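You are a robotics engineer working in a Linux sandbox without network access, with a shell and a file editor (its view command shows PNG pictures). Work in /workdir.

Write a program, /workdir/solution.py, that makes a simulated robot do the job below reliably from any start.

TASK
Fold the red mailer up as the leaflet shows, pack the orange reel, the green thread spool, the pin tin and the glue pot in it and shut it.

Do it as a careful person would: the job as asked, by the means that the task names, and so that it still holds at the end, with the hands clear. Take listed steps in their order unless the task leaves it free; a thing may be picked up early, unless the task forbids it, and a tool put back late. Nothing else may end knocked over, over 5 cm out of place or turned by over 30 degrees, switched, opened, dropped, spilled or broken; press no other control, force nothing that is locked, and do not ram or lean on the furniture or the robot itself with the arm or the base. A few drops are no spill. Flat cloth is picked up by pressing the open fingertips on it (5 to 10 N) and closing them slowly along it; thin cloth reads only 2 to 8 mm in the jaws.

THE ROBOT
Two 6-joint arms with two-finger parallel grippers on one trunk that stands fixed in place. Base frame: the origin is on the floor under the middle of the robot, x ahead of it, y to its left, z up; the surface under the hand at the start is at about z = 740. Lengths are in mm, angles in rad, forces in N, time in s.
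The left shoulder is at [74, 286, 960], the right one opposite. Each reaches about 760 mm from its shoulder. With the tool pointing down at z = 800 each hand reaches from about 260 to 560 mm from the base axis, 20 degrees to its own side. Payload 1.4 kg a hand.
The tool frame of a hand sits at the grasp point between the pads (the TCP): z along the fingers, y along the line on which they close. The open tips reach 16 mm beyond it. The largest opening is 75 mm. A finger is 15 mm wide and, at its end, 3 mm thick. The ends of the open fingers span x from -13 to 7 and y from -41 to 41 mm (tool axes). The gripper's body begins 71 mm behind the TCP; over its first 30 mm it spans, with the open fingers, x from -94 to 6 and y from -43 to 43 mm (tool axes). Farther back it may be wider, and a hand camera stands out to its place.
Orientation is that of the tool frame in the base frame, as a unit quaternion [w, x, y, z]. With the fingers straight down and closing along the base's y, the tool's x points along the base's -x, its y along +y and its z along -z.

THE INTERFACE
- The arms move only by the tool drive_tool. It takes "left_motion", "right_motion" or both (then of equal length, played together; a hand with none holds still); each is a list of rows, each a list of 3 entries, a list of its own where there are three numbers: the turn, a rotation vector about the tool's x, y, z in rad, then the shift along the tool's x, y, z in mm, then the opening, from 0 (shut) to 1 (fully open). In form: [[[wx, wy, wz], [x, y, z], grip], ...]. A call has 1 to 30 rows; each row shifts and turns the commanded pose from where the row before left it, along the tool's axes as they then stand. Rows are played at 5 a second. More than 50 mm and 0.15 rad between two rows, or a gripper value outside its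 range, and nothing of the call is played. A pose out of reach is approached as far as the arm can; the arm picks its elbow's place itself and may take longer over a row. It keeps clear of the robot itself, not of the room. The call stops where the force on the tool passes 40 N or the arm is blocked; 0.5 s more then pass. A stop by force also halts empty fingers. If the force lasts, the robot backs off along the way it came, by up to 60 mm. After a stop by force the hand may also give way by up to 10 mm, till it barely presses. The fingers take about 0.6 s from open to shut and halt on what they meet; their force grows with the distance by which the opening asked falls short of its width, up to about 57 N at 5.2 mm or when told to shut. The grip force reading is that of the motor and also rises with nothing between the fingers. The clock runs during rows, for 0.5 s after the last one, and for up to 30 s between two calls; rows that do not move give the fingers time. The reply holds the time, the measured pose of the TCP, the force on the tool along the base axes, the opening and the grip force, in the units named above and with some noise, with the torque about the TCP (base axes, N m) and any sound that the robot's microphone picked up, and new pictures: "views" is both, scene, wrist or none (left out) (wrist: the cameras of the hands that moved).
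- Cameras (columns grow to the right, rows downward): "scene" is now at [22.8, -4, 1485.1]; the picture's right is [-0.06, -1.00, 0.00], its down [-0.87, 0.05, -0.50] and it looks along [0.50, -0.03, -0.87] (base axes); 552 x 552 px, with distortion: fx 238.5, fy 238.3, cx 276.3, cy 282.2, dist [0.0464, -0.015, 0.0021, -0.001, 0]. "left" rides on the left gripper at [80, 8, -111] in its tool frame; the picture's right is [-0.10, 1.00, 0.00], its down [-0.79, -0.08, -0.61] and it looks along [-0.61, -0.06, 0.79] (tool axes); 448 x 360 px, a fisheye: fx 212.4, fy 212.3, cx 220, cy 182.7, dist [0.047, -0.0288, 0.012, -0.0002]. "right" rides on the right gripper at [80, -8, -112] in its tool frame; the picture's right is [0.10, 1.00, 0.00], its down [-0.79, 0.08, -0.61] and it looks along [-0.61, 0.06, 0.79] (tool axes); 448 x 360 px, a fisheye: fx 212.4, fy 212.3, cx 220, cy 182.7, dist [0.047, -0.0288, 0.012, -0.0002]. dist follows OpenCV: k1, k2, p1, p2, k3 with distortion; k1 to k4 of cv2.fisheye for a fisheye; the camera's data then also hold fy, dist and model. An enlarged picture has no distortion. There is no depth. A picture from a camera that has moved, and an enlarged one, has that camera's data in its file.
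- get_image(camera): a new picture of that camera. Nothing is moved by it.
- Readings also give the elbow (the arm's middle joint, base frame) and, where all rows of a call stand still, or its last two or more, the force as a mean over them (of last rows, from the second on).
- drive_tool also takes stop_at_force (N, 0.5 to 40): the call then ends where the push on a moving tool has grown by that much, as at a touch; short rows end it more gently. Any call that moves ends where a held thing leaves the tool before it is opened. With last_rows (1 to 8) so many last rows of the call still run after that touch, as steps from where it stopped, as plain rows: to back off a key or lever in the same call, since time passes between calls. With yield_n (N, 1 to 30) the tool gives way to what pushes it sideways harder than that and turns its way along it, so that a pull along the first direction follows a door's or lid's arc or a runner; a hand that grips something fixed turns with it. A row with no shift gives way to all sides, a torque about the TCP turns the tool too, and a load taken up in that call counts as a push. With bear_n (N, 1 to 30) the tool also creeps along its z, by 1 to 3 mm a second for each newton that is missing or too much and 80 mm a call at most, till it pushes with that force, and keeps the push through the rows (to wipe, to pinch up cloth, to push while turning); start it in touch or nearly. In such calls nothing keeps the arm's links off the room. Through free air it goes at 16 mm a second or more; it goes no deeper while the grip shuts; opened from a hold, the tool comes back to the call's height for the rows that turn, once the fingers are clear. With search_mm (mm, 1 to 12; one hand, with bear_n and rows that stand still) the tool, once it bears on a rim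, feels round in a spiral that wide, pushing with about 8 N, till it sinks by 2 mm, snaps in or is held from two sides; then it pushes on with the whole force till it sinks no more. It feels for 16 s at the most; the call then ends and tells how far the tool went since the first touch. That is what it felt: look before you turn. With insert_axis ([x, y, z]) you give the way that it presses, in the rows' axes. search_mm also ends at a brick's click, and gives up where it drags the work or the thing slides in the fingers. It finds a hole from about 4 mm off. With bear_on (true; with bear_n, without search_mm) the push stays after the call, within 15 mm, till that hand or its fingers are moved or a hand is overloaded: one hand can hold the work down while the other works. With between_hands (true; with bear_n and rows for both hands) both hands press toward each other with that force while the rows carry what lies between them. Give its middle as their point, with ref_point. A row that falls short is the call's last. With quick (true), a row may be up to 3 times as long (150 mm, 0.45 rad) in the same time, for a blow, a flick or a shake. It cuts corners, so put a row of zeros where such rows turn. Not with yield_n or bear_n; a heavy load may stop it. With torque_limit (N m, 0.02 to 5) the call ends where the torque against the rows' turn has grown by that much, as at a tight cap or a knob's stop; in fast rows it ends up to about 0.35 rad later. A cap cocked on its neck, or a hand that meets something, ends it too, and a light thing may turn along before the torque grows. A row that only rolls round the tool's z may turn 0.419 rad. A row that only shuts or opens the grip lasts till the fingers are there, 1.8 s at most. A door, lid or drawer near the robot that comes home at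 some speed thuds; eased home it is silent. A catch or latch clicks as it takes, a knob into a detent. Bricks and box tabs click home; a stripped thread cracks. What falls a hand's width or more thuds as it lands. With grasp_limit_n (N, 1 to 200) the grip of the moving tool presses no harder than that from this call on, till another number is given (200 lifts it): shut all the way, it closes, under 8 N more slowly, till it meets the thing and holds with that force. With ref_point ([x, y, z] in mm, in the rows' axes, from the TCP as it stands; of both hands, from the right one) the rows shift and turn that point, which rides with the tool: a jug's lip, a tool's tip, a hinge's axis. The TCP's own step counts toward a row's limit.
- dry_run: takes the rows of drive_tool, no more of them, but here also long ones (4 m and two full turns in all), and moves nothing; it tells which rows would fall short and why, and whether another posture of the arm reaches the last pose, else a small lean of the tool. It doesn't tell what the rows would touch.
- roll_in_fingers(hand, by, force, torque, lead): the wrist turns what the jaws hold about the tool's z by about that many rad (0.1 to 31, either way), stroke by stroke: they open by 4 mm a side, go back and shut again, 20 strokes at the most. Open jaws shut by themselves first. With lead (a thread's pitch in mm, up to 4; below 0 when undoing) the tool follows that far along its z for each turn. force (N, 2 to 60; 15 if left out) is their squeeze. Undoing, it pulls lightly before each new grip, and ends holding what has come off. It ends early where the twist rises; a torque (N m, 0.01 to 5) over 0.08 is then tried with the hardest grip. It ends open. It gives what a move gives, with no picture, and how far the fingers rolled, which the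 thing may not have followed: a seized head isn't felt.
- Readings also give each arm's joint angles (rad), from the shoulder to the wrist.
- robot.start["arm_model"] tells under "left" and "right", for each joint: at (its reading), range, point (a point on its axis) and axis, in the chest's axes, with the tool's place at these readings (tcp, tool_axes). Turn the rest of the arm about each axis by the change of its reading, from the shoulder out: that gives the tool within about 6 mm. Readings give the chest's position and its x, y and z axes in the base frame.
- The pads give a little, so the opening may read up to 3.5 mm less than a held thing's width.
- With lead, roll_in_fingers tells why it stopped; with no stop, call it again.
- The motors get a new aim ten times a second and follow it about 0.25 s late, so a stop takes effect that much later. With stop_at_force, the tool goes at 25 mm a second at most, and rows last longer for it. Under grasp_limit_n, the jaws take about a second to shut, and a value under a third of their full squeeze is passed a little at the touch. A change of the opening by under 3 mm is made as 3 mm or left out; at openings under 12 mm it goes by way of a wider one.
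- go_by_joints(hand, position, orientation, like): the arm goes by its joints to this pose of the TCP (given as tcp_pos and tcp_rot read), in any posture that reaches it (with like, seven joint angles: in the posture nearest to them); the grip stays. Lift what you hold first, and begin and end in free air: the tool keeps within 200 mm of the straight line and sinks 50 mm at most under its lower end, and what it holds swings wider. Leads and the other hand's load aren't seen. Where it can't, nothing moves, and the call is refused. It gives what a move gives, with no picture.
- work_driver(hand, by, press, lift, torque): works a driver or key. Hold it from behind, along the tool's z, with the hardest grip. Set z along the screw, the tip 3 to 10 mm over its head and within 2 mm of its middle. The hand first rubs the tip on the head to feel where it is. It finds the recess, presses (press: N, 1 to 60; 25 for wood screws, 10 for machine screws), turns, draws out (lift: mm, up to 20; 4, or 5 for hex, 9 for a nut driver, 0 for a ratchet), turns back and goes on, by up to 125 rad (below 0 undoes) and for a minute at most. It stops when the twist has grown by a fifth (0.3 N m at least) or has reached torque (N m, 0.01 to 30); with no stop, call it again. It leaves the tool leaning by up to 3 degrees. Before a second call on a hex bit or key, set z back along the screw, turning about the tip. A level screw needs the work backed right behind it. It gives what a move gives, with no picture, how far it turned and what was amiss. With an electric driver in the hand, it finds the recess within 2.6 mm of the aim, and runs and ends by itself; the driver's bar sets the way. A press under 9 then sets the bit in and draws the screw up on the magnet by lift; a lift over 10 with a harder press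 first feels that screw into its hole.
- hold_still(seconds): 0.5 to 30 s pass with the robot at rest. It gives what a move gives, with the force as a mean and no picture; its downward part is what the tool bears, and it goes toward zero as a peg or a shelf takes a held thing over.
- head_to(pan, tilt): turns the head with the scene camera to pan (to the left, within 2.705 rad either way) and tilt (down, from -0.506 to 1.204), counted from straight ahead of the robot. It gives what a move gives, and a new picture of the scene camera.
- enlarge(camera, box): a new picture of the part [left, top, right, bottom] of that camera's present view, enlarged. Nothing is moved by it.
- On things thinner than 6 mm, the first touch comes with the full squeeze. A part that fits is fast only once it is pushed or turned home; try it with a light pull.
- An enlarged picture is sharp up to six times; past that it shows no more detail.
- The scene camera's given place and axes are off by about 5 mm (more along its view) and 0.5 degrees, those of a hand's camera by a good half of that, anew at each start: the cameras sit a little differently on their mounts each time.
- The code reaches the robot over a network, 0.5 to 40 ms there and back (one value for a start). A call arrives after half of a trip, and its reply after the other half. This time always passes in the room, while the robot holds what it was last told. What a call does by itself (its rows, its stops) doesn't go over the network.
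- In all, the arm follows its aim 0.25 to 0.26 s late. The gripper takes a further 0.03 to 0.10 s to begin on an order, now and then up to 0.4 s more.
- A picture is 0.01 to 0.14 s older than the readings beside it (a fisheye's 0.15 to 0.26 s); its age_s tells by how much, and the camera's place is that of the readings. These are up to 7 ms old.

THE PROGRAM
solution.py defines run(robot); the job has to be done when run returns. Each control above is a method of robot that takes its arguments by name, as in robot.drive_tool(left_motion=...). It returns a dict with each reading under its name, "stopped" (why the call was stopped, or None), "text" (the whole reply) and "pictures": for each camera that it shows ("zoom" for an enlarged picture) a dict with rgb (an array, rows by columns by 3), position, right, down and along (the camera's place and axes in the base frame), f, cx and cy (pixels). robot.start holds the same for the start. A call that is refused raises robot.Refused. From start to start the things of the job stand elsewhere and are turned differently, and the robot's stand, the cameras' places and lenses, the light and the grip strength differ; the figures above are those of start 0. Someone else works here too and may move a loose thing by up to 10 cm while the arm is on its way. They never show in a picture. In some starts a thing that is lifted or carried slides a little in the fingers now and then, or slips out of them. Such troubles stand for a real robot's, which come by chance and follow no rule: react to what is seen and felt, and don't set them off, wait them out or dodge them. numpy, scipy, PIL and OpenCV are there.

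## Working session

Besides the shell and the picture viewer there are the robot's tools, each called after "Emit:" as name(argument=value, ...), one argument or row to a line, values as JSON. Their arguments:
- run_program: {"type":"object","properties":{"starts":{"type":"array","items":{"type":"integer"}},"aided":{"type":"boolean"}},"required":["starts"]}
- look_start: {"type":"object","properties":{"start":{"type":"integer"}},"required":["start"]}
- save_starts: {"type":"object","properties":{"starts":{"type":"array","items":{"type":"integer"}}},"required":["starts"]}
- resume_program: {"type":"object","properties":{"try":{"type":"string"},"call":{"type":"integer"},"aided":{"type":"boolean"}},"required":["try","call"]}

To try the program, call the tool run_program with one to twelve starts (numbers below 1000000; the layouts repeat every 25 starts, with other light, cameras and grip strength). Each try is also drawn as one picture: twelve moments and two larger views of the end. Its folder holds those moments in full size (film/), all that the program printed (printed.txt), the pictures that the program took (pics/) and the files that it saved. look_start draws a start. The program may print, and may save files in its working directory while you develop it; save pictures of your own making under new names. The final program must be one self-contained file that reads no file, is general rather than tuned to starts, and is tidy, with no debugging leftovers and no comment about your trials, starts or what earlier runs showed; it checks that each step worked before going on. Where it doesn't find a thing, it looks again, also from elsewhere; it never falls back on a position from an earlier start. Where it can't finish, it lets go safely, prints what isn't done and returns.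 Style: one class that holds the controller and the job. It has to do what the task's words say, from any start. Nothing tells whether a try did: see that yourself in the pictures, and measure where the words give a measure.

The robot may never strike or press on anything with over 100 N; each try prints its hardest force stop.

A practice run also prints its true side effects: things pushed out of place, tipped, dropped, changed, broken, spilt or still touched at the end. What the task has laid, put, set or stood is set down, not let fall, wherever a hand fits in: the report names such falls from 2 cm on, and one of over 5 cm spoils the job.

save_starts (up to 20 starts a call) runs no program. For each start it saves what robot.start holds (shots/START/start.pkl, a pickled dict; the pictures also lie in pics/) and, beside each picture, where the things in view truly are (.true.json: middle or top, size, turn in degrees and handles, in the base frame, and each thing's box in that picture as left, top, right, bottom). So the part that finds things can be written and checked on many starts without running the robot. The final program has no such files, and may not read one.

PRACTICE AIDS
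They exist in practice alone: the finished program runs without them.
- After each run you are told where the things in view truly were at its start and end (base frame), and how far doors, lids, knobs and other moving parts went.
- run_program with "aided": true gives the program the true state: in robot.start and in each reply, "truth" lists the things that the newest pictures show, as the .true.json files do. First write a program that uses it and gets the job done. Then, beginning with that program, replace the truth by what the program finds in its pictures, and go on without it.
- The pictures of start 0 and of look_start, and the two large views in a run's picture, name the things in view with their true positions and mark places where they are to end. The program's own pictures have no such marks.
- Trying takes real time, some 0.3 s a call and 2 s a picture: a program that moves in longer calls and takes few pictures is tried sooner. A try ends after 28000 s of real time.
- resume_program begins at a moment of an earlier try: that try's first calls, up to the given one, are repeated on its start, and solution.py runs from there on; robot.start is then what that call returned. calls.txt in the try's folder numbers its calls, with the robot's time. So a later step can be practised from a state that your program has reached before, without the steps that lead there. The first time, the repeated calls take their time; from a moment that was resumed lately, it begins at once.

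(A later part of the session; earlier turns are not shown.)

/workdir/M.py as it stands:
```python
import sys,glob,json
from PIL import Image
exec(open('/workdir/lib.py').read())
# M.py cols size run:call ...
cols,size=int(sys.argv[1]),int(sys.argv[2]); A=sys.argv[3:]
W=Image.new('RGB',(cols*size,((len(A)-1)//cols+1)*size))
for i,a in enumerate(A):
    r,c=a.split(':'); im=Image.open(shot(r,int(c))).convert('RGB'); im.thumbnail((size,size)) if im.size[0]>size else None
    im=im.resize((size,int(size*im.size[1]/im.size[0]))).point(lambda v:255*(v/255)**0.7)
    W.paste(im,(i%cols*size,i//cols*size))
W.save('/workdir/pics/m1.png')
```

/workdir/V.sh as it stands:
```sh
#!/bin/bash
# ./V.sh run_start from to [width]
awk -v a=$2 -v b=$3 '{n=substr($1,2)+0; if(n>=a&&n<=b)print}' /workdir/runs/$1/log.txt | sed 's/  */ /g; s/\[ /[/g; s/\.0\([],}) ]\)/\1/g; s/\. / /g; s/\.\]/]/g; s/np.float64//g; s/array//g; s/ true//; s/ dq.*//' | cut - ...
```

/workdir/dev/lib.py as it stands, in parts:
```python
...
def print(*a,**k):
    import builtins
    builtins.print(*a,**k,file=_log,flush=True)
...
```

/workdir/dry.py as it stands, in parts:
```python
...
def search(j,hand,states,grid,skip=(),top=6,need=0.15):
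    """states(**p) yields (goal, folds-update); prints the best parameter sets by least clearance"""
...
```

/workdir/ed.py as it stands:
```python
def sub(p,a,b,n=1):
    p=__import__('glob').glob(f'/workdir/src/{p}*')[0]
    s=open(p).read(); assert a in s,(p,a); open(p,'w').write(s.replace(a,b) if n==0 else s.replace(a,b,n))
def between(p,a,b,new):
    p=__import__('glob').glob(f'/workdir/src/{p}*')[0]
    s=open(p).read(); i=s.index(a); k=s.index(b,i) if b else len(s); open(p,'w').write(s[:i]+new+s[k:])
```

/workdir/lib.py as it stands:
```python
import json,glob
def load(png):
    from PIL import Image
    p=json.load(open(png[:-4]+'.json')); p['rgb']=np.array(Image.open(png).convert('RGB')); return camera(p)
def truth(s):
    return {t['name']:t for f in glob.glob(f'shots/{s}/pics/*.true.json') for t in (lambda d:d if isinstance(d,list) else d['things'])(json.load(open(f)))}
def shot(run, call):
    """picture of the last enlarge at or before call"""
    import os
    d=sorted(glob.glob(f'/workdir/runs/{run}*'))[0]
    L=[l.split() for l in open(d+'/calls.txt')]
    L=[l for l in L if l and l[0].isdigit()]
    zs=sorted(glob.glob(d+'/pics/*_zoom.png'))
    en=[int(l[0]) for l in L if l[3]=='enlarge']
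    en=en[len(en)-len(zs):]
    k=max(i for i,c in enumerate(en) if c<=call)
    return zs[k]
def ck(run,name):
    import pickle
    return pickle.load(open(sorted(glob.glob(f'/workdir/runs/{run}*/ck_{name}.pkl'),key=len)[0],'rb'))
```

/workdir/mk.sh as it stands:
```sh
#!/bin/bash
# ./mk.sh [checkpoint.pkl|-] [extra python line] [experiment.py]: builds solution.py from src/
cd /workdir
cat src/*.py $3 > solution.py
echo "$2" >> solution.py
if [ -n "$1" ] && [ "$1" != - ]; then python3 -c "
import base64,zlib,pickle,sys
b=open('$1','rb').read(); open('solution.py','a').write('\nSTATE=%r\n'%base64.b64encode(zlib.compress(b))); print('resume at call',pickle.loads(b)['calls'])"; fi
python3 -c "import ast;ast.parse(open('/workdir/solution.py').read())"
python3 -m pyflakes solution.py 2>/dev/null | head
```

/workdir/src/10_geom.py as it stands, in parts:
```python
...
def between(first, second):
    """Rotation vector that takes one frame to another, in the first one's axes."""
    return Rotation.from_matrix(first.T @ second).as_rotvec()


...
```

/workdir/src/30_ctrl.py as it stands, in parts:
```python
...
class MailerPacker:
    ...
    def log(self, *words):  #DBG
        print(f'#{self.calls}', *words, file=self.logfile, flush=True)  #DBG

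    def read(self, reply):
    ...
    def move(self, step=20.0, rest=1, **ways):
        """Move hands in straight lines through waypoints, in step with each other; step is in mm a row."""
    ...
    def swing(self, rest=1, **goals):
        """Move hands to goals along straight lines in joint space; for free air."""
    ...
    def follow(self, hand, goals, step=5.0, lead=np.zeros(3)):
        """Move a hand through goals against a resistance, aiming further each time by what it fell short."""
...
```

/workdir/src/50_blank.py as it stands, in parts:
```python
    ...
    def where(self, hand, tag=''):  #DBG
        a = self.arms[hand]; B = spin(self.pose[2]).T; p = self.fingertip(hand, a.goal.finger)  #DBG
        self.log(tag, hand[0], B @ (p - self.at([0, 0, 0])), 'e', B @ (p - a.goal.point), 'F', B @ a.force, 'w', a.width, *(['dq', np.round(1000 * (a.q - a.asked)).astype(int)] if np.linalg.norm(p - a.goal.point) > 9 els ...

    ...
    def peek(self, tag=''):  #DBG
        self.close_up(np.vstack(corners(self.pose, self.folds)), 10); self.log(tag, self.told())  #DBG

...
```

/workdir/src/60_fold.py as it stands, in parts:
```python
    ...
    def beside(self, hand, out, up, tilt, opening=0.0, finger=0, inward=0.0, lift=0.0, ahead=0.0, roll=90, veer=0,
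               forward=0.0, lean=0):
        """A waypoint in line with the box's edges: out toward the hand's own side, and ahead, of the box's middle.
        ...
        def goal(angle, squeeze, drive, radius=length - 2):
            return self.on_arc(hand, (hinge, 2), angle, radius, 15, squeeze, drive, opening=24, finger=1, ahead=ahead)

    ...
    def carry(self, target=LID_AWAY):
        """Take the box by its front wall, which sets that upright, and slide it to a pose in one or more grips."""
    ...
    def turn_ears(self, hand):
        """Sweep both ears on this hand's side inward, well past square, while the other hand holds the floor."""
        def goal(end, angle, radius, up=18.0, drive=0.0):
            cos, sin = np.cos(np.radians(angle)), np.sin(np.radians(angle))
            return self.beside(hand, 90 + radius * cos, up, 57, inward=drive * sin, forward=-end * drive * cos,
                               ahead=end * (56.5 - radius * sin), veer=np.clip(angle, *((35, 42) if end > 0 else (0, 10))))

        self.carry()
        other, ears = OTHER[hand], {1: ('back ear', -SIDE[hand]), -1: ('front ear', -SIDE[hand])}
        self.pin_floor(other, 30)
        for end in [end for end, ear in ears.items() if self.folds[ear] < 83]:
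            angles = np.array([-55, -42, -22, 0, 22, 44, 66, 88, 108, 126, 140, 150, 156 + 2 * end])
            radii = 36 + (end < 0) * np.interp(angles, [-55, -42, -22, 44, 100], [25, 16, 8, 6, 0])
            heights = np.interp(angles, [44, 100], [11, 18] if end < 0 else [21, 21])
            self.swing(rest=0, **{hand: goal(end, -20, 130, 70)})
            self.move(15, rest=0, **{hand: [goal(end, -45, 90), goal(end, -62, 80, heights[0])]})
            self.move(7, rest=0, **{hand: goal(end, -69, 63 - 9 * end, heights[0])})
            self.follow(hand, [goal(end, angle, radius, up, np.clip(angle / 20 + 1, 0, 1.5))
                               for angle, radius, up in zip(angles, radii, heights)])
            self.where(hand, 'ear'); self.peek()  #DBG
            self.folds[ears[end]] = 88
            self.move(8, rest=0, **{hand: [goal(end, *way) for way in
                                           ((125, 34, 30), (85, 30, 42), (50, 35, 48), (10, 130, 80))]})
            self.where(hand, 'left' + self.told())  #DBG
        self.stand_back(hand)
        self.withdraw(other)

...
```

View /workdir/pics/m1.png

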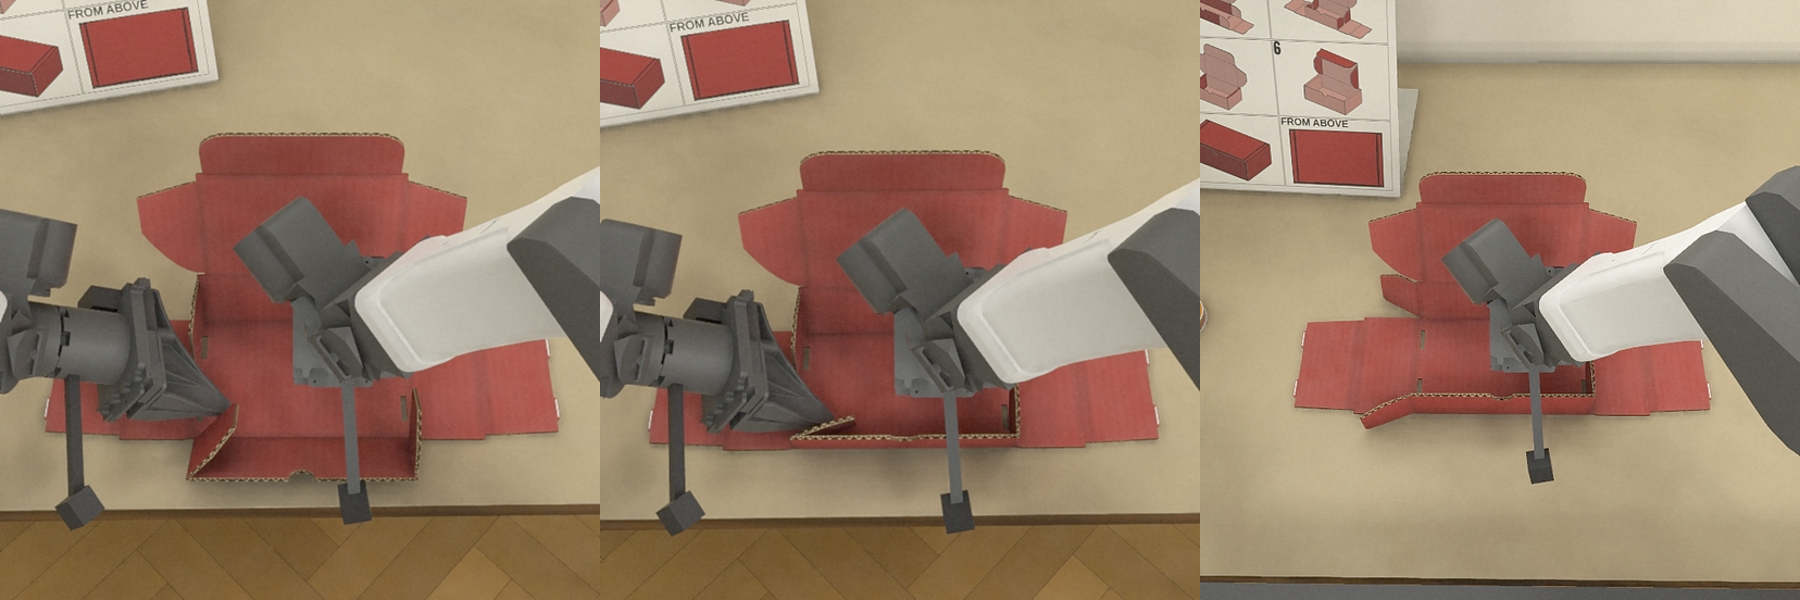

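```bash
cd /workdir && python3 - <<'E'
exec(open('ed.py').read())
sub('60','''            self.follow(hand, [goal(end, angle, radius, up, np.clip''','''            self.verbose = 2 * (end < 0)  #DBG
            self.follow(hand, [goal(end, angle, radius, up, np.clip''')
sub('60','''            self.where(hand, 'ear'); self.peek()  #DBG''','''            self.verbose = 0; self.where(hand, 'ear'); self.peek()  #DBG''')
E
grep -n "def told" -A14 src/40_see.py; ./mk.sh runs/087_start208/ck_ears1.pkl "LAST='ears'; ONCE=1"
```

```text
102:    def told(self, names=()):  #DBG
103-        m = self.truth.get('red mailer')  #DBG
104-        return '' if not m else f"| true {m['centre'][:2]} {m['yaw']} t{m['tilt']} " + ' '.join(f"{''.join(w[0] + ('' if w[0] not in 'fl' else w[1]) for w in t['name'].split()[2:])}={t['now']:.0f}" for t in self.reply.get('truth') or [] if 'now' in t and abs(t['now']) > 1.5 and not any(w in t['name'] for w in getattr(self, 'mute', ())))  #DBG
105-
106-    # ---------------------------------------------------------------- calibrating
107-
108-    def viewpoint(self, hand, place, heading, tilt):
109-        """A goal at this place and lean, rolled so that the hand's camera sees the blank."""
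110-        def merit(goal):
111-            sight = self.at([0, 50, 0]) - goal.point - goal.tool @ [80, 0, -127]
112-            return goal.tool @ [-0.45, 0, 0.89] @ sight / np.linalg.norm(sight) - 9 * (self.posture(hand, goal)[1] < 0.2)
113-
114-        return max((stop(place, pointing(heading, tilt, roll)) for roll in range(-180, 180, 10)), key=merit)
115-
116-    def hand_view(self, hand, picture=None):
resume at call 288
```

Emit:
resume_program(
  try="087_start208",
  call=288,
  aided=true,
)

```text
start 208: the program ran to its end; ended at 583 s after 50 calls; force stops 0; side effects: none; picture: runs/088_start208/film.png
truly, at the start (base frame, mm): red mailer middle [436.0, 106.0, 741.0], turned -90.0 degrees; orange reel middle [599.0, 316.0, 748.0], turned -169.0 degrees; red mailer inside top [440.0, 106.0, 743.0], turned -90.0 degrees; green thread spool middle [366.0, 457.0, 753.0], turned 88.0 degrees; pin tin middle [590.0, -194.0, 748.0], turned 52.0 degrees; glue pot middle [357.0, -196.0, 753.0], turned 10.0 degrees; red mailer right front ear middle [351.0, -9.0, 741.0], turned to -0.0 degrees (shut 90.0, open 0.0); red mailer left front ear middle [351.0, 221.0, 741.0], turned to -0.0 degrees (shut 90.0, open 0.0); red mailer left outer wall middle [436.0, 229.0, 741.0], turned to -0.0 degrees (shut 90.0, open 0.0); red mailer front wall middle [350.0, 106.0, 741.0], turned to 0.0 degrees (shut 90.0, open 0.0); red mailer left wall top middle [436.0, 262.0, 741.0], turned to 0.0 degrees (shut 90.0, open 0.0); red mailer right wall top middle [436.0, -49.0, 741.0], turned to 0.0 degrees (shut 90.0, open 0.0); red mailer right inner wall middle [436.0, -82.0, 741.0], turned to 0.0 degrees (shut 90.0, open 0.0); red mailer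 left inner wall middle [435.0, 295.0, 741.0], turned to 0.0 degrees (shut 90.0, open 0.0); red mailer right outer wall middle [436.0, -17.0, 741.0], turned to -0.0 degrees (shut 90.0, open 0.0); red mailer left back ear middle [520.0, 221.0, 741.0], turned to 0.0 degrees (shut 90.0, open 0.0)
truly, at the end (base frame, mm): red mailer middle [410.0, -2.0, 741.0], turned -91.0 degrees; orange reel middle [440.0, 381.0, 748.0], turned -169.0 degrees; red mailer inside top [414.0, -3.0, 743.0], turned -91.0 degrees; green thread spool middle [366.0, 457.0, 753.0], turned 88.0 degrees; pin tin middle [517.0, -407.0, 748.0], turned -90.0 degrees; glue pot middle [407.0, -405.0, 753.0], turned -35.0 degrees; red mailer right inner wall middle [408.0, -191.0, 742.0], turned to 0.0 degrees (shut 90.0, open 0.0); red mailer left inner wall middle [412.0, 186.0, 742.0], turned to -0.1 degrees (shut 90.0, open 0.0); red mailer right wall top middle [408.0, -158.0, 742.0], turned to -0.0 degrees (shut 90.0, open 0.0); red mailer left wall top middle [412.0, 153.0, 742.0], turned to 0.1 degrees (shut 90.0, open 0.0)
truly, parts that move: red mailer right front ear turns from 90 (shut) to 0 (open) degrees: -0 at the start, -36.5 to 162.6 on the way, 88.2 at the end; red mailer left front ear turns from 90 (shut) to 0 (open) degrees: -0 at the start, -36.5 to 161.8 on the way, 87.3 at the end; red mailer left outer wall turns from 90 (shut) to 0 (open) degrees: -0 at the start, -0 to 0.5 on the way, 0.4 at the end; red mailer front wall turns from 90 (shut) to 0 (open) degrees: 0 at the start, 0 to 151 on the way, 82.7 at the end; red mailer left wall top turns from 90 (shut) to 0 (open) degrees: 0 at the start, 0 to 0.3 on the way, 0.1 at the end; red mailer right wall top turns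 from 90 (shut) to 0 (open) degrees: 0 at the start, -0.2 to 0 on the way, -0 at the end; red mailer right inner wall turns from 90 (shut) to 0 (open) degrees: 0 at the start, -0.1 to 0 on the way, 0 at the end; red mailer left inner wall turns from 90 (shut) to 0 (open) degrees: 0 at the start, -0.1 to 0 on the way, -0.1 at the end
```

```bash
cd /workdir && ./V.sh 088_start208 312 340 170
```

```text
#312 ear l [-57.3 45.1 22.5] e [-0.8 6.7 4.4] F [-3 -3.8 4.1] w 0.0
#313 | [411, -2] -91 t0 lebe=164 bw=78 frw=83 rbe=87 rfre=88 lefre=-17
#314 left| [411, -2] -91 t0 bw=78 frw=83 rbe=87 rfre=88 lebe=87 l [-216.8 36.5 80.8] e [1.2 2.5 0.8] F [2.5 -0.1 -4.6] w 0.0
#318 follow [0.3 1.1 -1 ] lead [0 0 0] | [411, -2] -91 t0 lefre=-17 bw=78 frw=83 rbe=87 rfre=88
#319 follow [1.5 -0.5 0.1] lead [-0.1 -0.5 0.5] | [411, -2] -91 t0 lefre=-7 bw=78 frw=83 rbe=87 rfre=88
#320 follow [0.9 0.1 0.8] lead [-0.9 -0.3 0.4] | [411, -2] -91 t0 lefre=10 bw=78 frw=83 rbe=87 rfre=88 lebe=87
#321 follow [0.2 2.4 1.4] lead [-1.4 -0.4 0 ] | [411, -2] -91 t0 lefre=21 bw=78 frw=84 rbe=87 rfre=88 lebe=87
#322 follow [-1.6 0.5 -0.8] lead [-1.5 -1.5 -0.7] | [411, -2] -91 t0 lefre=33 bw=78 frw=87 rfre=88 rbe=87 lebe=87
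#323 follow [-3 6.3 0.1] lead [-0.7 -1.8 -0.2] | [411, -2] -91 t0 lefre=51 bw=78 frw=87 rfre=88 rbe=87 lebe=87
#324 follow [-0.3 -1.8 -0.6] lead [0.8 -4.9 -0.3] | [411, -2] -91 t0 lefre=70 bw=78 frw=87 lebe=87 rfre=88 rbe=87
#325 follow [0.5 0.8 0.8] lead [0.9 -4 -0 ] | [411, -2] -91 t0 lefre=92 lebe=87 bw=78 frw=87 rfre=88 rbe=87
#326 follow [-0.5 -4.6 -1.7] lead [0.7 -4.4 -0.4] | [411, -2] -91 t0 lefre=116 lebe=87 bw=78 frw=86 rfre=88 rbe=87
#327 follow [-0.3 -5 -1.4] lead [1 -2.1 0.5] | [411, -2] -91 t0 lefre=137 bw=78 frw=84 lebe=87 rbe=87 rfre=88
#328 follow [0.4 -2.8 -0.5] lead [1.1 0.4 1.2] | [411, -2] -91 t0 lefre=150 bw=78 frw=83 rbe=87 rfre=88 lebe=87
#329 follow [0.9 -2.1 0.3] lead [0.9 1.8 1.4] | [411, -2] -91 t0 lefre=160 bw=78 frw=83 rbe=87 rfre=88 lebe=87
#330 follow [-0.1 -0.3 -0.1] lead [0.5 2.8 1.3] | [411, -2] -91 t0 lefre=162 bw=78 frw=83 rbe=87 rfre=88 lebe=87
#330 ear l [-57.8 -41 17.9] e [-0.6 -3.1 -1.4] F [-1.2 5.8 -4.2] w 0.0
#331 | [411, -2] -91 t0 lefre=162 bw=78 frw=83 rbe=87 rfre=88 lebe=87
#332 left| [411, -2] -91 t0 bw=78 frw=83 rbe=87 rfre=88 lebe=87 lefre=87 l [-216.6 -32 80.9] e [1.4 1.9 0.9] F [4.6 -5.5 2.8] w 0.0
#338 survey [411.4 -1.3 -90.4] {'back': 78} 294 0.95 0.035 | [410, -2] -91 t0 
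#338 gauge front 83.5 0.77
#338 gauge ('front ear', -1) 88 0.59
#338 gauge ('back ear', -1) 86.5 0.28
#338 == ears | [410, -2] -91 t0 
```

```bash
cd /workdir && cat src/05_box.py | head -45; python3 - <<'E'
exec(open('ed.py').read())
sub('60','''            self.swing(rest=0, **{hand: goal(end, -20, 130, 70)})
''','''            if end < 0 and 'EARH' in globals(): heights = np.interp(angles, *EARH)  #DBG
            self.swing(rest=0, **{hand: goal(end, -20, 130, 70)})
''')
E
./mk.sh runs/087_start208/ck_ears1.pkl "LAST='ears'; ONCE=1; EARH=([44,100],[7,14])"
```

```text
CARD = 3.0


def mirrored(half):
    return half + [(-x, y) for x, y in half[::-1] if x]


def blank_panels():
    """The panels of the flat blank, each with its parent, the foot of its hinge and its outline."""
    flap = [(76.5, 225.2), (76.5, 260), (74.1, 269), (67.5, 275.6), (58.5, 278)]
    panels = {'floor': (None, None, mirrored([(93.3, -56.5), (93.3, 56.5)])),
              'front': ('floor', (0, -56.5), mirrored([(0, -104), (7.8, -107), (11, -115), (90, -115), (90, -56.5)])),
              'back': ('floor', (0, 56.5), mirrored([(90, 56.5), (90, 115.8)])),
              'lid': ('back', (0, 115.8), mirrored([(82, 115.8), (82, 225.2)])),
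              'flap': ('lid', (0, 225.2), mirrored(flap))}
    ear = [(90, 59), (140, 59), (142.5, 62.5), (142.5, 97), (118, 111.5), (90, 113)]
    wing = [(82, 116), (100, 124), (116, 140), (126, 156), (132, 167), (132, 201), (82, 219)]
    for side in (1, -1):
        for name, parent, hinge, outline in (
                ('front ear', 'front', 89.9, [(x, -y) for x, y in ear[::-1]]),
                ('back ear', 'back', 89.9, ear),
                ('wing', 'lid', 82, wing),
                ('outer', 'floor', 93.3, [(93.3, -57.7), (152.2, -57.7), (152.2, 57.7), (93.3, 57.7)]),
                ('top', ('outer', side), 152.2, [(152.2, -54), (159, -54), (159, 54), (152.2, 54)]),
                ('inner', ('top', side), 159, [(159, -53.7), (217, -51), (217, 51), (159, 53.7)])):
            panels[name, side] = parent, (side * hinge, 0), [(side * x, y) for x, y in outline[::side]]
    return {name: (parent, hinge, np.array(outline, float)) for name, (parent, hinge, outline) in panels.items()}


PANELS = blank_panels()
FLAT = {name: 0.0 for name in PANELS if name != 'floor'}
EARS = [(ear, side) for ear in ('front ear', 'back ear') for side in (1, -1)]
MIDDLE = np.array([0.0, 57.0, 0.0])

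# Notches in the flat blank's outline: where a fingertip sits, and from where it gets there. Two that face each other
# make a cage, in which the blank has to follow the fingertips.
EAR_ROOT, THUMB_CUT = [(-148, -63, 0), (-157, -72, 0)], [(0, -109, 0), (0, -124, 0)]
WING_ROOT, FLAP_ROOT = [(103, 119, 0), (121, 125, 0)], [(83, 227, 0), (91, 236, 0)]
CAGES = [np.array(pair[::order]) * [side, 1, 1] for side in (1, -1) for order in (1, -1) for pair in (
    (EAR_ROOT, np.negative(EAR_ROOT)), (EAR_ROOT, WING_ROOT), (EAR_ROOT, FLAP_ROOT), (THUMB_CUT, WING_ROOT),
    (np.multiply(WING_ROOT, [-1, 1, 1]), WING_ROOT))]

# The poses (x, y, yaw) in which the mailer is worked on.
LID_RIGHT, LID_AWAY = np.array([400.0, 30.0, 180.0]), np.array([410.0, 0.0, -90.0])

resume at call 288
```

Emit:
resume_program(
  try="087_start208",
  call=288,
  aided=true,
)

```text
start 208: the program ran to its end; ended at 582 s after 50 calls; force stops 0; side effects: none; picture: runs/089_start208/film.png
truly, at the start (base frame, mm): red mailer middle [436.0, 106.0, 741.0], turned -90.0 degrees; orange reel middle [599.0, 316.0, 748.0], turned -169.0 degrees; red mailer inside top [440.0, 106.0, 743.0], turned -90.0 degrees; green thread spool middle [366.0, 457.0, 753.0], turned 88.0 degrees; pin tin middle [590.0, -194.0, 748.0], turned 52.0 degrees; glue pot middle [357.0, -196.0, 753.0], turned 10.0 degrees; red mailer right front ear middle [351.0, -9.0, 741.0], turned to -0.0 degrees (shut 90.0, open 0.0); red mailer left front ear middle [351.0, 221.0, 741.0], turned to -0.0 degrees (shut 90.0, open 0.0); red mailer left outer wall middle [436.0, 229.0, 741.0], turned to -0.0 degrees (shut 90.0, open 0.0); red mailer front wall middle [350.0, 106.0, 741.0], turned to 0.0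 degrees (shut 90.0, open 0.0); red mailer left wall top middle [436.0, 262.0, 741.0], turned to 0.0 degrees (shut 90.0, open 0.0); red mailer right wall top middle [436.0, -49.0, 741.0], turned to 0.0 degrees (shut 90.0, open 0.0); red mailer right inner wall middle [436.0, -82.0, 741.0], turned to 0.0 degrees (shut 90.0, open 0.0); red mailer left inner wall middle [435.0, 295.0, 741.0], turned to 0.0 degrees (shut 90.0, open 0.0); red mailer right outer wall middle [436.0, -17.0, 741.0], turned to -0.0 degrees (shut 90.0, open 0.0); red mailer left back ear middle [520.0, 221.0, 741.0], turned to 0.0 degrees (shut 90.0, open 0.0)
truly, at the end (base frame, mm): red mailer middle [410.0, -2.0, 741.0], turned -91.0 degrees; orange reel middle [440.0, 381.0, 748.0], turned -169.0 degrees; red mailer inside top [414.0, -2.0, 743.0], turned -91.0 degrees; green thread spool middle [366.0, 457.0, 753.0], turned 88.0 degrees; pin tin middle [517.0, -407.0, 748.0], turned -90.0 degrees; glue pot middle [407.0, -405.0, 753.0], turned -35.0 degrees; red mailer right inner wall middle [408.0, -190.0, 742.0], turned to 0.0 degrees (shut 90.0, open 0.0); red mailer left inner wall middle [412.0, 186.0, 742.0], turned to -0.1 degrees (shut 90.0, open 0.0); red mailer right wall top middle [408.0, -158.0, 742.0], turned to -0.0 degrees (shut 90.0, open 0.0); red mailer left wall top middle [412.0, 153.0, 742.0], turned to 0.1 degrees (shut 90.0, open 0.0)
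truly, parts that move: red mailer right front ear turns from 90 (shut) to 0 (open) degrees: -0 at the start, -0 to 88.3 on the way, 88.2 at the end; red mailer left front ear turns from 90 (shut) to 0 (open) degrees: -0 at the start, -17 to 128.3 on the way, 59.8 at the end; red mailer left outer wall turns from 90 (shut) to 0 (open) degrees: -0 at the start, -0 to 0.4 on the way, 0.2 at the end; red mailer front wall turns from 90 (shut) to 0 (open) degrees: 0 at the start, 0 to 83.3 on the way, 56.5 at the end; red mailer left wall top turns from 90 (shut) to 0 (open) degrees: 0 at the start, 0 to 0.1 on the way, 0.1 at the end; red mailer right wall top turns from 90 (shut) to 0 (open) degrees: 0 at the start, 0 to 0 on the way, -0 at the end; red mailer right inner wall turns from 90 (shut) to 0 (open) degrees: 0 at the start, 0 to 0 on the way, 0 at the end; red mailer left inner wall turns from 90 (shut) to 0 (open) degrees: 0 at the start, -0.1 to 0 on the way, -0.1 at the end
Not done: turning in the left ears, rolling the right side, rolling the left side, folding the right wing, folding the left wing, packing the pin tin, packing the orange reel, packing the glue pot, packing the green thread spool, shutting the lid
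```

```bash
cd /workdir && cat > earlog.py <<'E'
import glob,re,sys
for f in sorted(sum([glob.glob(f'runs/{a}*/log.txt') for a in sys.argv[1:]],[])):
    L=open(f).read().split('\n')
    for i,l in enumerate(L):
        if re.match(r'#\d+ ear [lr]',l) and 'follow' in L[i-1]:
            s='r' if ' ear r' in l else 'le'
            def g(m,k):
                r=re.search(r' %s=(-?\d+)'%k,m); return int(r.group(1)) if r else 0
            print(f[5:17],s,' '.join('%d/%d'%(g(m,s+'fre'),g(m,'frw')) for m in L[i-13:i]),'rest',g(L[i+2],s+'fre'),g(L[i+2],'frw'),'lead',re.search(r'lead (\[.*?\])',L[i-1]).group(1))
E
python3 earlog.py 088 089; ./mk.sh runs/087_start208/ck_ears1.pkl "LAST='ears'; ONCE=1; EARH=([44,100],[19,19])"
```

```text
088_start208 le -17/83 -7/83 10/83 21/84 33/87 51/87 70/87 92/87 116/86 137/84 150/83 160/83 162/83 rest 87 83 lead [0.5 2.8 1.3]
089_start208 le -17/83 -9/83 8/83 21/83 30/83 44/81 59/74 70/60 90/52 107/48 118/40 125/34 128/29 rest 0 56 lead [ 2.5 -8.9 -0.2]
resume at call 288
```

Emit:
resume_program(
  try="087_start208",
  call=288,
  aided=true,
)

```text
start 208: the program ran to its end; ended at 582 s after 50 calls; force stops 0; side effects: none; picture: runs/090_start208/film.png
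truly, at the start (base frame, mm): red mailer middle [436.0, 106.0, 741.0], turned -90.0 degrees; orange reel middle [599.0, 316.0, 748.0], turned -169.0 degrees; red mailer inside top [440.0, 106.0, 743.0], turned -90.0 degrees; green thread spool middle [366.0, 457.0, 753.0], turned 88.0 degrees; pin tin middle [590.0, -194.0, 748.0], turned 52.0 degrees; glue pot middle [357.0, -196.0, 753.0], turned 10.0 degrees; red mailer right front ear middle [351.0, -9.0, 741.0], turned to -0.0 degrees (shut 90.0, open 0.0); red mailer left front ear middle [351.0, 221.0, 741.0], turned to -0.0 degrees (shut 90.0, open 0.0); red mailer left outer wall middle [436.0, 229.0, 741.0], turned to -0.0 degrees (shut 90.0, open 0.0); red mailer front wall middle [350.0, 106.0, 741.0], turned to 0.0 degrees (shut 90.0, open 0.0); red mailer left wall top middle [436.0, 262.0, 741.0], turned to 0.0 degrees (shut 90.0, open 0.0); red mailer right wall top middle [436.0, -49.0, 741.0], turned to 0.0 degrees (shut 90.0, open 0.0); red mailer right inner wall middle [436.0, -82.0, 741.0], turned to 0.0 degrees (shut 90.0, open 0.0); red mailer left inner wall middle [435.0, 295.0, 741.0], turned to 0.0 degrees (shut 90.0, open 0.0); red mailer right outer wall middle [436.0, -17.0, 741.0], turned to -0.0 degrees (shut 90.0, open 0.0); red mailer left back ear middle [520.0, 221.0, 741.0], turned to 0.0 degrees (shut 90.0, open 0.0)
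truly, at the end (base frame, mm): red mailer middle [410.0, -3.0, 741.0], turned -91.0 degrees; orange reel middle [440.0, 381.0, 748.0], turned -169.0 degrees; red mailer inside top [414.0, -3.0, 743.0], turned -91.0 degrees; green thread spool middle [366.0, 457.0, 753.0], turned 88.0 degrees; pin tin middle [517.0, -407.0, 748.0], turned -90.0 degrees; glue pot middle [407.0, -405.0, 753.0], turned -35.0 degrees; red mailer right inner wall middle [407.0, -191.0, 742.0], turned to 0.0 degrees (shut 90.0, open 0.0); red mailer left inner wall middle [412.0, 185.0, 742.0], turned to -0.1 degrees (shut 90.0, open 0.0); red mailer right wall top middle [408.0, -158.0, 742.0], turned to -0.0 degrees (shut 90.0, open 0.0); red mailer left wall top middle [412.0, 153.0, 742.0], turned to 0.1 degrees (shut 90.0, open 0.0)
truly, parts that move: red mailer right front ear turns from 90 (shut) to 0 (open) degrees: -0 at the start, -0 to 88.3 on the way, 88.3 at the end; red mailer left front ear turns from 90 (shut) to 0 (open) degrees: -0 at the start, -17 to 161.8 on the way, 87.7 at the end; red mailer left outer wall turns from 90 (shut) to 0 (open) degrees: -0 at the start, -0 to 0.4 on the way, 0.3 at the end; red mailer front wall turns from 90 (shut) to 0 (open) degrees: 0 at the start, 0 to 88.8 on the way, 82.2 at the end; red mailer left wall top turns from 90 (shut) to 0 (open) degrees: 0 at the start, 0 to 0.1 on the way, 0.1 at the end; red mailer right wall top turns from 90 (shut) to 0 (open) degrees: 0 at the start, 0 to 0 on the way, -0 at the end; red mailer right inner wall turns from 90 (shut) to 0 (open) degrees: 0 at the start, 0 to 0 on the way, 0 at the end; red mailer left inner wall turns from 90 (shut) to 0 (open) degrees: 0 at the start, -0.1 to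 0 on the way, -0.1 at the end
```

```bash
cd /workdir && python3 earlog.py 088 089 090
```

```text
088_start208 le -17/83 -7/83 10/83 21/84 33/87 51/87 70/87 92/87 116/86 137/84 150/83 160/83 162/83 rest 87 83 lead [0.5 2.8 1.3]
089_start208 le -17/83 -9/83 8/83 21/83 30/83 44/81 59/74 70/60 90/52 107/48 118/40 125/34 128/29 rest 0 56 lead [ 2.5 -8.9 -0.2]
090_start208 le -17/83 -7/83 10/84 22/85 34/89 51/89 70/89 93/89 116/86 136/84 152/82 160/82 162/82 rest 88 82 lead [1.  1.2 1.6]
```

```bash
cd /workdir && ./mk.sh runs/087_start208/ck_walls.pkl "LAST='ears'; ONCE=1; EARH=([44,100],[24,24])"
```

```text
resume at call 215
```

Emit:
resume_program(
  try="087_start208",
  call=215,
  aided=true,
)

```text
start 208: the program ran to its end; ended at 584 s after 123 calls; force stops 0; side effects: none; picture: runs/091_start208/film.png
truly, at the start (base frame, mm): red mailer middle [436.0, 106.0, 741.0], turned -90.0 degrees; orange reel middle [599.0, 316.0, 748.0], turned -169.0 degrees; red mailer inside top [440.0, 106.0, 743.0], turned -90.0 degrees; green thread spool middle [366.0, 457.0, 753.0], turned 88.0 degrees; pin tin middle [590.0, -194.0, 748.0], turned 52.0 degrees; glue pot middle [357.0, -196.0, 753.0], turned 10.0 degrees; red mailer right front ear middle [351.0, -9.0, 741.0], turned to -0.0 degrees (shut 90.0, open 0.0); red mailer left front ear middle [351.0, 221.0, 741.0], turned to -0.0 degrees (shut 90.0, open 0.0); red mailer left outer wall middle [436.0, 229.0, 741.0], turned to -0.0 degrees (shut 90.0, open 0.0); red mailer front wall middle [350.0, 106.0, 741.0], turned to 0.0 degrees (shut 90.0, open 0.0); red mailer left wall top middle [436.0, 262.0, 741.0], turned to 0.0 degrees (shut 90.0, open 0.0); red mailer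 right wall top middle [436.0, -49.0, 741.0], turned to 0.0 degrees (shut 90.0, open 0.0); red mailer right inner wall middle [436.0, -82.0, 741.0], turned to 0.0 degrees (shut 90.0, open 0.0); red mailer left inner wall middle [435.0, 295.0, 741.0], turned to 0.0 degrees (shut 90.0, open 0.0); red mailer right outer wall middle [436.0, -17.0, 741.0], turned to -0.0 degrees (shut 90.0, open 0.0); red mailer left back ear middle [520.0, 221.0, 741.0], turned to 0.0 degrees (shut 90.0, open 0.0)
truly, at the end (base frame, mm): red mailer middle [410.0, -1.0, 741.0], turned -90.0 degrees; orange reel middle [440.0, 381.0, 748.0], turned -169.0 degrees; red mailer inside top [414.0, -1.0, 743.0], turned -90.0 degrees; green thread spool middle [366.0, 457.0, 753.0], turned 88.0 degrees; pin tin middle [517.0, -407.0, 748.0], turned -90.0 degrees; glue pot middle [407.0, -405.0, 753.0], turned -35.0 degrees; red mailer right inner wall middle [409.0, -189.0, 742.0], turned to 0.0 degrees (shut 90.0, open 0.0); red mailer left inner wall middle [412.0, 187.0, 742.0], turned to -0.1 degrees (shut 90.0, open 0.0); red mailer right wall top middle [410.0, -157.0, 742.0], turned to -0.0 degrees (shut 90.0, open 0.0); red mailer left wall top middle [411.0, 155.0, 742.0], turned to 0.1 degrees (shut 90.0, open 0.0)
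truly, parts that move: red mailer right front ear turns from 90 (shut) to 0 (open) degrees: -0 at the start, -36.5 to 160.6 on the way, 86.7 at the end; red mailer left front ear turns from 90 (shut) to 0 (open) degrees: -0 at the start, -36.5 to 159.3 on the way, 86 at the end; red mailer left outer wall turns from 90 (shut) to 0 (open) degrees: -0 at the start, -0 to 0.6 on the way, 0.4 at the end; red mailer front wall turns from 90 (shut) to 0 (open) degrees: 0 at the start, 0 to 151 on the way, 80.2 at the end; red mailer left wall top turns from 90 (shut) to 0 (open) degrees: 0 at the start, 0 to 0.3 on the way, 0.1 at the end; red mailer right wall top turns from 90 (shut) to 0 (open) degrees: 0 at the start, -0.2 to 0 on the way, -0 at the end; red mailer right inner wall turns from 90 (shut) to 0 (open) degrees: 0 at the start, -0.1 to 0 on the way, 0 at the end; red mailer left inner wall turns from 90 (shut) to 0 (open) degrees: 0 at the start, -0.1 to 0 on the way, -0.1 at the end
```

```bash
cd /workdir && python3 earlog.py 091; ./V.sh 087_start214 40 175 200 | grep -v "survey\|choose" | cut -c1-200
```

```text
091_start208 r -18/90 -11/90 7/90 21/90 33/91 54/91 72/91 95/88 119/84 136/82 150/80 157/80 161/80 rest 87 80 lead [-0.2  3.   0.2]
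091_start208 le -13/80 -6/82 9/84 22/87 33/88 52/88 71/88 90/88 115/84 134/82 151/80 156/80 159/80 rest 86 80 lead [0.6 2.1 3. ]
#41 sight right [-3.1 1.6 0.6] [0 0.3 -0.4] 59 0.97
#45 arm [0.3 -0.3 0.2 -0.7 1.2 2.9] [0 1.8 0.1] [0.2 -0.2 -0.1] [-5.2 -1.3 5.6]
#45 arm [-0.1 -0.4 0.3 3.9 0.8 -0.4] [-0.2 -1.7 1.5] [0.1 -0.3 -0 ] [1.6 3.5 4.8]
#45 calibrated [386.6 -65.6 -83.8] error 0.99
#45 head [0.6 -3.2 -0 ] [-0.1 0 0.5] 269 1.0
#45 == cal | [386, -66] -84 t0 
#46 table edge 225 y -750 745.0
#46 lane (-380, 330)
#47 spot pin tin 0 None
#48 spot pin tin 0.87 (([558 , -287.6]), 'err', ([2 , -0.6]), -4)
#49 spot orange reel 0.82 (([506.1, 219.4]), 'err', ([0.1, 0.4]), '')
#50 spot glue pot 0 None
#51 spot glue pot 0.9 (([340.2, -385.8]), 'err', ([3.2, -2.8]), '')
#52 spot green thread spool 0.65 (([344.7, 284.1]), 'err', ([-3.3, -3.9]), '')
#53 spot glue pot 0.91 (([340.2, -385.7]), 'err', ([3.2, -2.7]), '')
#53 aside glue pot {'heading': -60, 'turned': 300, 'tilt': 24, 'past': 4, 'width': 44, 'ease': (25)} [410 -405 740] 0
#56 hand sees 0.93 [0.6 -4.4 0 ]
#59 pick r [316.7 -79.5 8 ] e [-1 -0.2 0.9] F [-1.4 0.5 2.8] w 75.0
#60 width 42.2 56.8
#63 set [409, -401, 753] r [339.3 -11.1 8.1] e [-1 -1.5 0.1] F [-0.9 0.3 4 ] w 42.2
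#68 spot glue pot 0.92 (([411.2, -403.3]), 'err', ([2.2, -2.3]), '')
#69 spot pin tin 0.89 (([557.6, -287.4]), 'err', ([1.6, -0.4]), -4)
#69 aside pin tin {'heading': -16, 'turned': 270, 'tilt': 30, 'past': 4, 'width': 56, 'ease': (25)} [515 -420 740] 0
#72 hand sees 0.89 [-2.2 -2.3 0 ]
#75 pick r [240.8 149.2 7.4] e [-0.6 -2.1 -1.1] F [-0.9 0.5 3.5] w 74.1
#76 width 0 44.1
#76 == SETBACK the grip missed the pin tin
#77 == | [386, -66] -84 t0 
#81 == failed | [386, -66] -84 t0 
#82 table edge 225 y -750 745.0
#82 lane (-380, 330)
#83 spot pin tin 0.89 (([496.9, -332.4]), 'err', ([1.9, -1.4]), -4)
#84 spot orange reel 0.83 (([507.3, 219.7]), 'err', ([1.3, 0.7]), '')
#85 spot glue pot 0.93 (([411.3, -403 ]), 'err', ([2.3, -2 ]), '')
#86 spot green thread spool 0.72 (([349.5, 288.8]), 'err', ([1.5, 0.8]), '')
#87 spot glue pot 0.93 (([411.3, -403.2]), 'err', ([2.3, -2.2]), '')
#88 spot pin tin 0.89 (([497 , -332.2]), 'err', ([2 , -1.2]), -4)
#88 aside pin tin {'heading': -16, 'turned': 270, 'tilt': 30, 'past': 4, 'width': 56, 'ease': (25)} [515 -420 740] 0
#91 hand sees 0.92 [-0.1 -1.8 0 ]
#94 pick r [278.8 84.5 7.8] e [0.2 -0 0.2] F [-0.1 0.4 3.3] w 75.0
#95 width 55.5 57.1
#98 set [513, -418, 749] r [367.7 91.8 8.2] e [1.1 -1.4 0.2] F [0.3 -0.2 3.2] w 55.5
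#103 spot pin tin 0.88 (([515.7, -419.7]), 'err', ([2.7, -1.7]), 6)
#104 spot green thread spool 0.72 (([349.5, 288.7]), 'err', ([1.5, 0.7]), '')
#104 aside green thread spool {'heading': -45, 'turned': 315, 'tilt': 24, 'past': 4, 'width': 34, 'ease': (25)} [410 350 740] 0
#107 hand sees 0.73 [0.5 1.4 0 ]
#110 pick l [-353.2 4.5 8.7] e [-1.6 0.9 1.1] F [-1.5 0.1 2.5] w 75.0
#111 width 31.9 56.9
#114 set [407, 346, 754] l [-408.9 71.7 9 ] e [1.3 -0.6 1 ] F [0.1 -0.1 3.8] w 31.9
#119 spot green thread spool 0.72 (([407.8, 346.1]), 'err', ([0.8, 0.1]), '')
#120 spot orange reel 0.82 (([507.6, 219.9]), 'err', ([1.6, 0.9]), '')
#120 aside orange reel {'heading': -15, 'turned': 345, 'tilt': 30, 'past': 4, 'width': 54, 'ease': (25)} [515 360 740] 0
#123 hand sees 0.86 [4.2 2 0 ]
#126 pick l [-269.9 156.6 8.9] e [-2.6 0.5 0.8] F [-1.1 0.3 2.3] w 75.0
#127 width 52.1 57.6
#130 set [512, 357, 748] l [-408.8 177.9 9 ] e [-0 0.1 1 ] F [0.2 0.3 3.2] w 52.1
#135 spot orange reel 0.83 (([513.4, 358 ]), 'err', ([1.4, 1 ]), '')
#135 == lane | [386, -66] -84 t0 
#136 cage [[-148, -63], [83, 227]] 14 14 0.10681780488899151 [400 30 -180]
#137 !! margin ['left', 'right'] -0.05
#139 !! margin ['left', 'right'] -0.04
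#140 !! stopped in row 2 (right hand): the force on the tool passed its limit at 40 N (the readings are from after the stop); the commanded pose is now the measured one
#140 == SETBACK stopped in row 2 (right hand): the force on the tool passed its limit at 40 N (the readings are from after the stop); the commanded pose is now the measured one
#141 == | [387, -66] -84 t0 
#146 !! margin ['right'] -0.04
#150 !! astray r [439.4 -141.7 180.3] e [-1.7 3.9 -9.7] F [4.7 3.8 -0.2] w 75
#152 == failed | [387, -66] -84 t0 
#153 cage [[-148, -63], [83, 227]] 14 14 0.10681780488899151 [400 30 -180]
#154 !! margin ['left', 'right'] -0.06
#156 !! margin ['left', 'right'] -0.05
#157 !! stopped in row 2 (right hand): the force on the tool passed its limit at 40 N (the readings are from after the stop); the commanded pose is now the measured one
#157 == SETBACK stopped in row 2 (right hand): the force on the tool passed its limit at 40 N (the readings are from after the stop); the commanded pose is now the measured one
#158 == | [387, -66] -84 t0 
#163 !! margin ['right'] -0.05
#164 !! margin ['right'] -0.0
#165 !! stopped in row 1 (right hand): the force on the tool passed its limit at 40 N (the readings are from after the stop); the commanded pose is now the measured one
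#165 !! in retreat
#165 !! margin ['right'] -0.03
#169 !! astray r [440.9 -140.4 182.3] e [0.2 4.8 -7.7] F [5.7 3.6 1.7] w 74.7
#171 == failed | [388, -67] -84 t0 
#172 cage [[-148, -63], [83, 227]] 13 13 0.10681780488899151 [400 30 -180]
```

```bash
cd /workdir && python3 - <<'E'
exec(open('ed.py').read())
between('60','''        def goal(end, angle, radius, up=18.0, drive=0.0):''','''        self.carry()
        other, ears''','''        def goal(end, angle, radius, up=0.0, drive=0.0):
            cos, sin = np.cos(np.radians(angle)), np.sin(np.radians(angle))
            veer = np.clip(angle, *((35, 42) if end > 0 else (0, 10)))
            return self.beside(hand, 90 + radius * cos, up or 19.5 + 1.5 * end, 57, inward=drive * sin,
                               forward=-end * drive * cos, ahead=end * (56.5 - radius * sin), veer=veer)

''')
between('60','''            heights = np.interp(angles, [44, 100], [11, 18]''','''            self.verbose = 0; self.where(hand, 'ear')''','''            self.swing(rest=0, **{hand: goal(end, -20, 130, 70)})
            self.move(15, rest=0, **{hand: [goal(end, -45, 90), goal(end, -62, 80)]})
            self.move(7, rest=0, **{hand: goal(end, -69, 63 - 9 * end)})
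            self.verbose = 2 * (end < 0)  #DBG
            self.follow(hand, [goal(end, angle, radius, drive=np.clip(angle / 20 + 1, 0, 1.5))
                               for angle, radius in zip(angles, radii)])
''')
E
./V.sh 087_start214 172 200 200 | cut -c1-200; grep -n "def joints_for" -B2 -A32 src/10_geom.py; grep -n "JOINT_M" src/*.py | head -4; python3 M.py 2 700 087_start214:141 087_start214:158
```

```text
#172 survey [388.8 -66.4 -84 ] {} 270 1 0.02 | [388, -67] -84 t0 
#172 cage [[-148, -63], [83, 227]] 13 13 0.10681780488899151 [400 30 -180]
#176 survey [388.8 -66.6 -84 ] {} 185 0.99 0.021 | [388, -67] -84 t0 
#188 !! margin ['left', 'right'] -0.15
#189 !! margin ['left', 'right'] -0.29
#190 !! margin ['left', 'right'] -0.34
#191 !! margin ['left', 'right'] -0.33
#193 | [375, 7] -169 t0 
#193 !! margin ['left', 'right'] -0.27
#195 !! margin ['left', 'right'] -0.06
#196 !! margin ['left', 'right'] -0.02
#198 survey [382.4 2.9 -171.4] {} 242 1 0.012 | [382, 3] -171 t0 
#198 cage [[0, -109], [-103, 119]] 3 3 0.20325620744347 [400 30 -180]
41-
42-
43:def joints_for(hand, tcp, tool):
44-    """Joint angles for a tool pose, and by how much (rad) they keep within their ranges."""
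45-    side = SIDE[hand]
46-    wrist = tcp - tool @ [44, 0, 166.3] - [60, 300 * side, 960]
47-    azimuth = np.arctan2(wrist[1], wrist[0])
48-    local = turn([0, 0, -azimuth]) @ tool
49-    pitch = np.arctan2(-local[2, 2], local[0, 2])
50-    swing = np.arcsin(np.clip(local[1, 2], -1, 1))
51-    across = (turn([0, pitch, 0]) @ turn([0, 0, swing])).T @ local[:, 1]
52-    out = np.hypot(wrist[0], wrist[1]) - 20 - 74 * np.cos(pitch)
53-    up = wrist[2] + 74 * np.sin(pitch)
54-    upper, fore, span = 264.0, np.hypot(245, 60), np.hypot(out, up)
55-    cosine = (span ** 2 - upper ** 2 - fore ** 2) / (2 * upper * fore)
56-    bend = np.arccos(np.clip(cosine, -1, 1))
57-    shoulder = np.arctan2(out, up) - np.arctan2(fore * np.sin(bend), upper + fore * np.cos(bend))
58-    elbow = bend + np.arctan2(60, 245)
59-    q = np.array([-side * azimuth, shoulder, elbow, pitch - shoulder - elbow + np.pi / 2,
60-                  np.pi / 2 + side * swing, -side * np.arctan2(across[2], across[1])])
61-    off_trunk = (tcp + tool @ CAMERA - TRUNK_CORNER)[[0, 2]].max()
62-    margin = min((q - JOINT_MIN).min(), (JOINT_MAX - q).min(), 2 * (0.95 - cosine), off_trunk / 200)
63-    return np.clip(q, JOINT_MIN + 0.01, JOINT_MAX - 0.01), margin
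64-
65-
66-def torques(hand, q, push=np.zeros(3)):
67-    """Joint torques (N m) of the arm's own weight, and of a push of the fingertips."""
68-    tcp, tool, points, axes = chain(hand, q)
69-    masses = (((points[1] + points[2]) / 2, 1.4, 2), ((points[2] + points[3]) / 2, 1.0, 3),
70-              (points[4], 0.85, 4), (tcp + tool @ [-44, 0, -90], 0.7, 6))
71-    weight = np.zeros(6)
72-    for centre, mass, carriers in masses:
73-        weight[:carriers] += (np.cross(centre - points, [0, 0, -9.81 * mass]) * axes).sum(1)[:carriers]
74-    return weight / 1000, (np.cross(tcp + TIP * tool[:, 2] - points, push) * axes).sum(1) / 1000
75-
src/00_head.py:26:JOINT_MIN = np.array([-2.583, -1.536, 0.035, -1.536, 0.035, -2.059])
src/00_head.py:27:JOINT_MAX = np.array([3.019, 2.059, 3.054, 1.536, 3.107, 2.059])
src/10_geom.py:62:    margin = min((q - JOINT_MIN).min(), (JOINT_MAX - q).min(), 2 * (0.95 - cosine), off_trunk / 200)
src/10_geom.py:63:    return np.clip(q, JOINT_MIN + 0.01, JOINT_MAX - 0.01), margin
```

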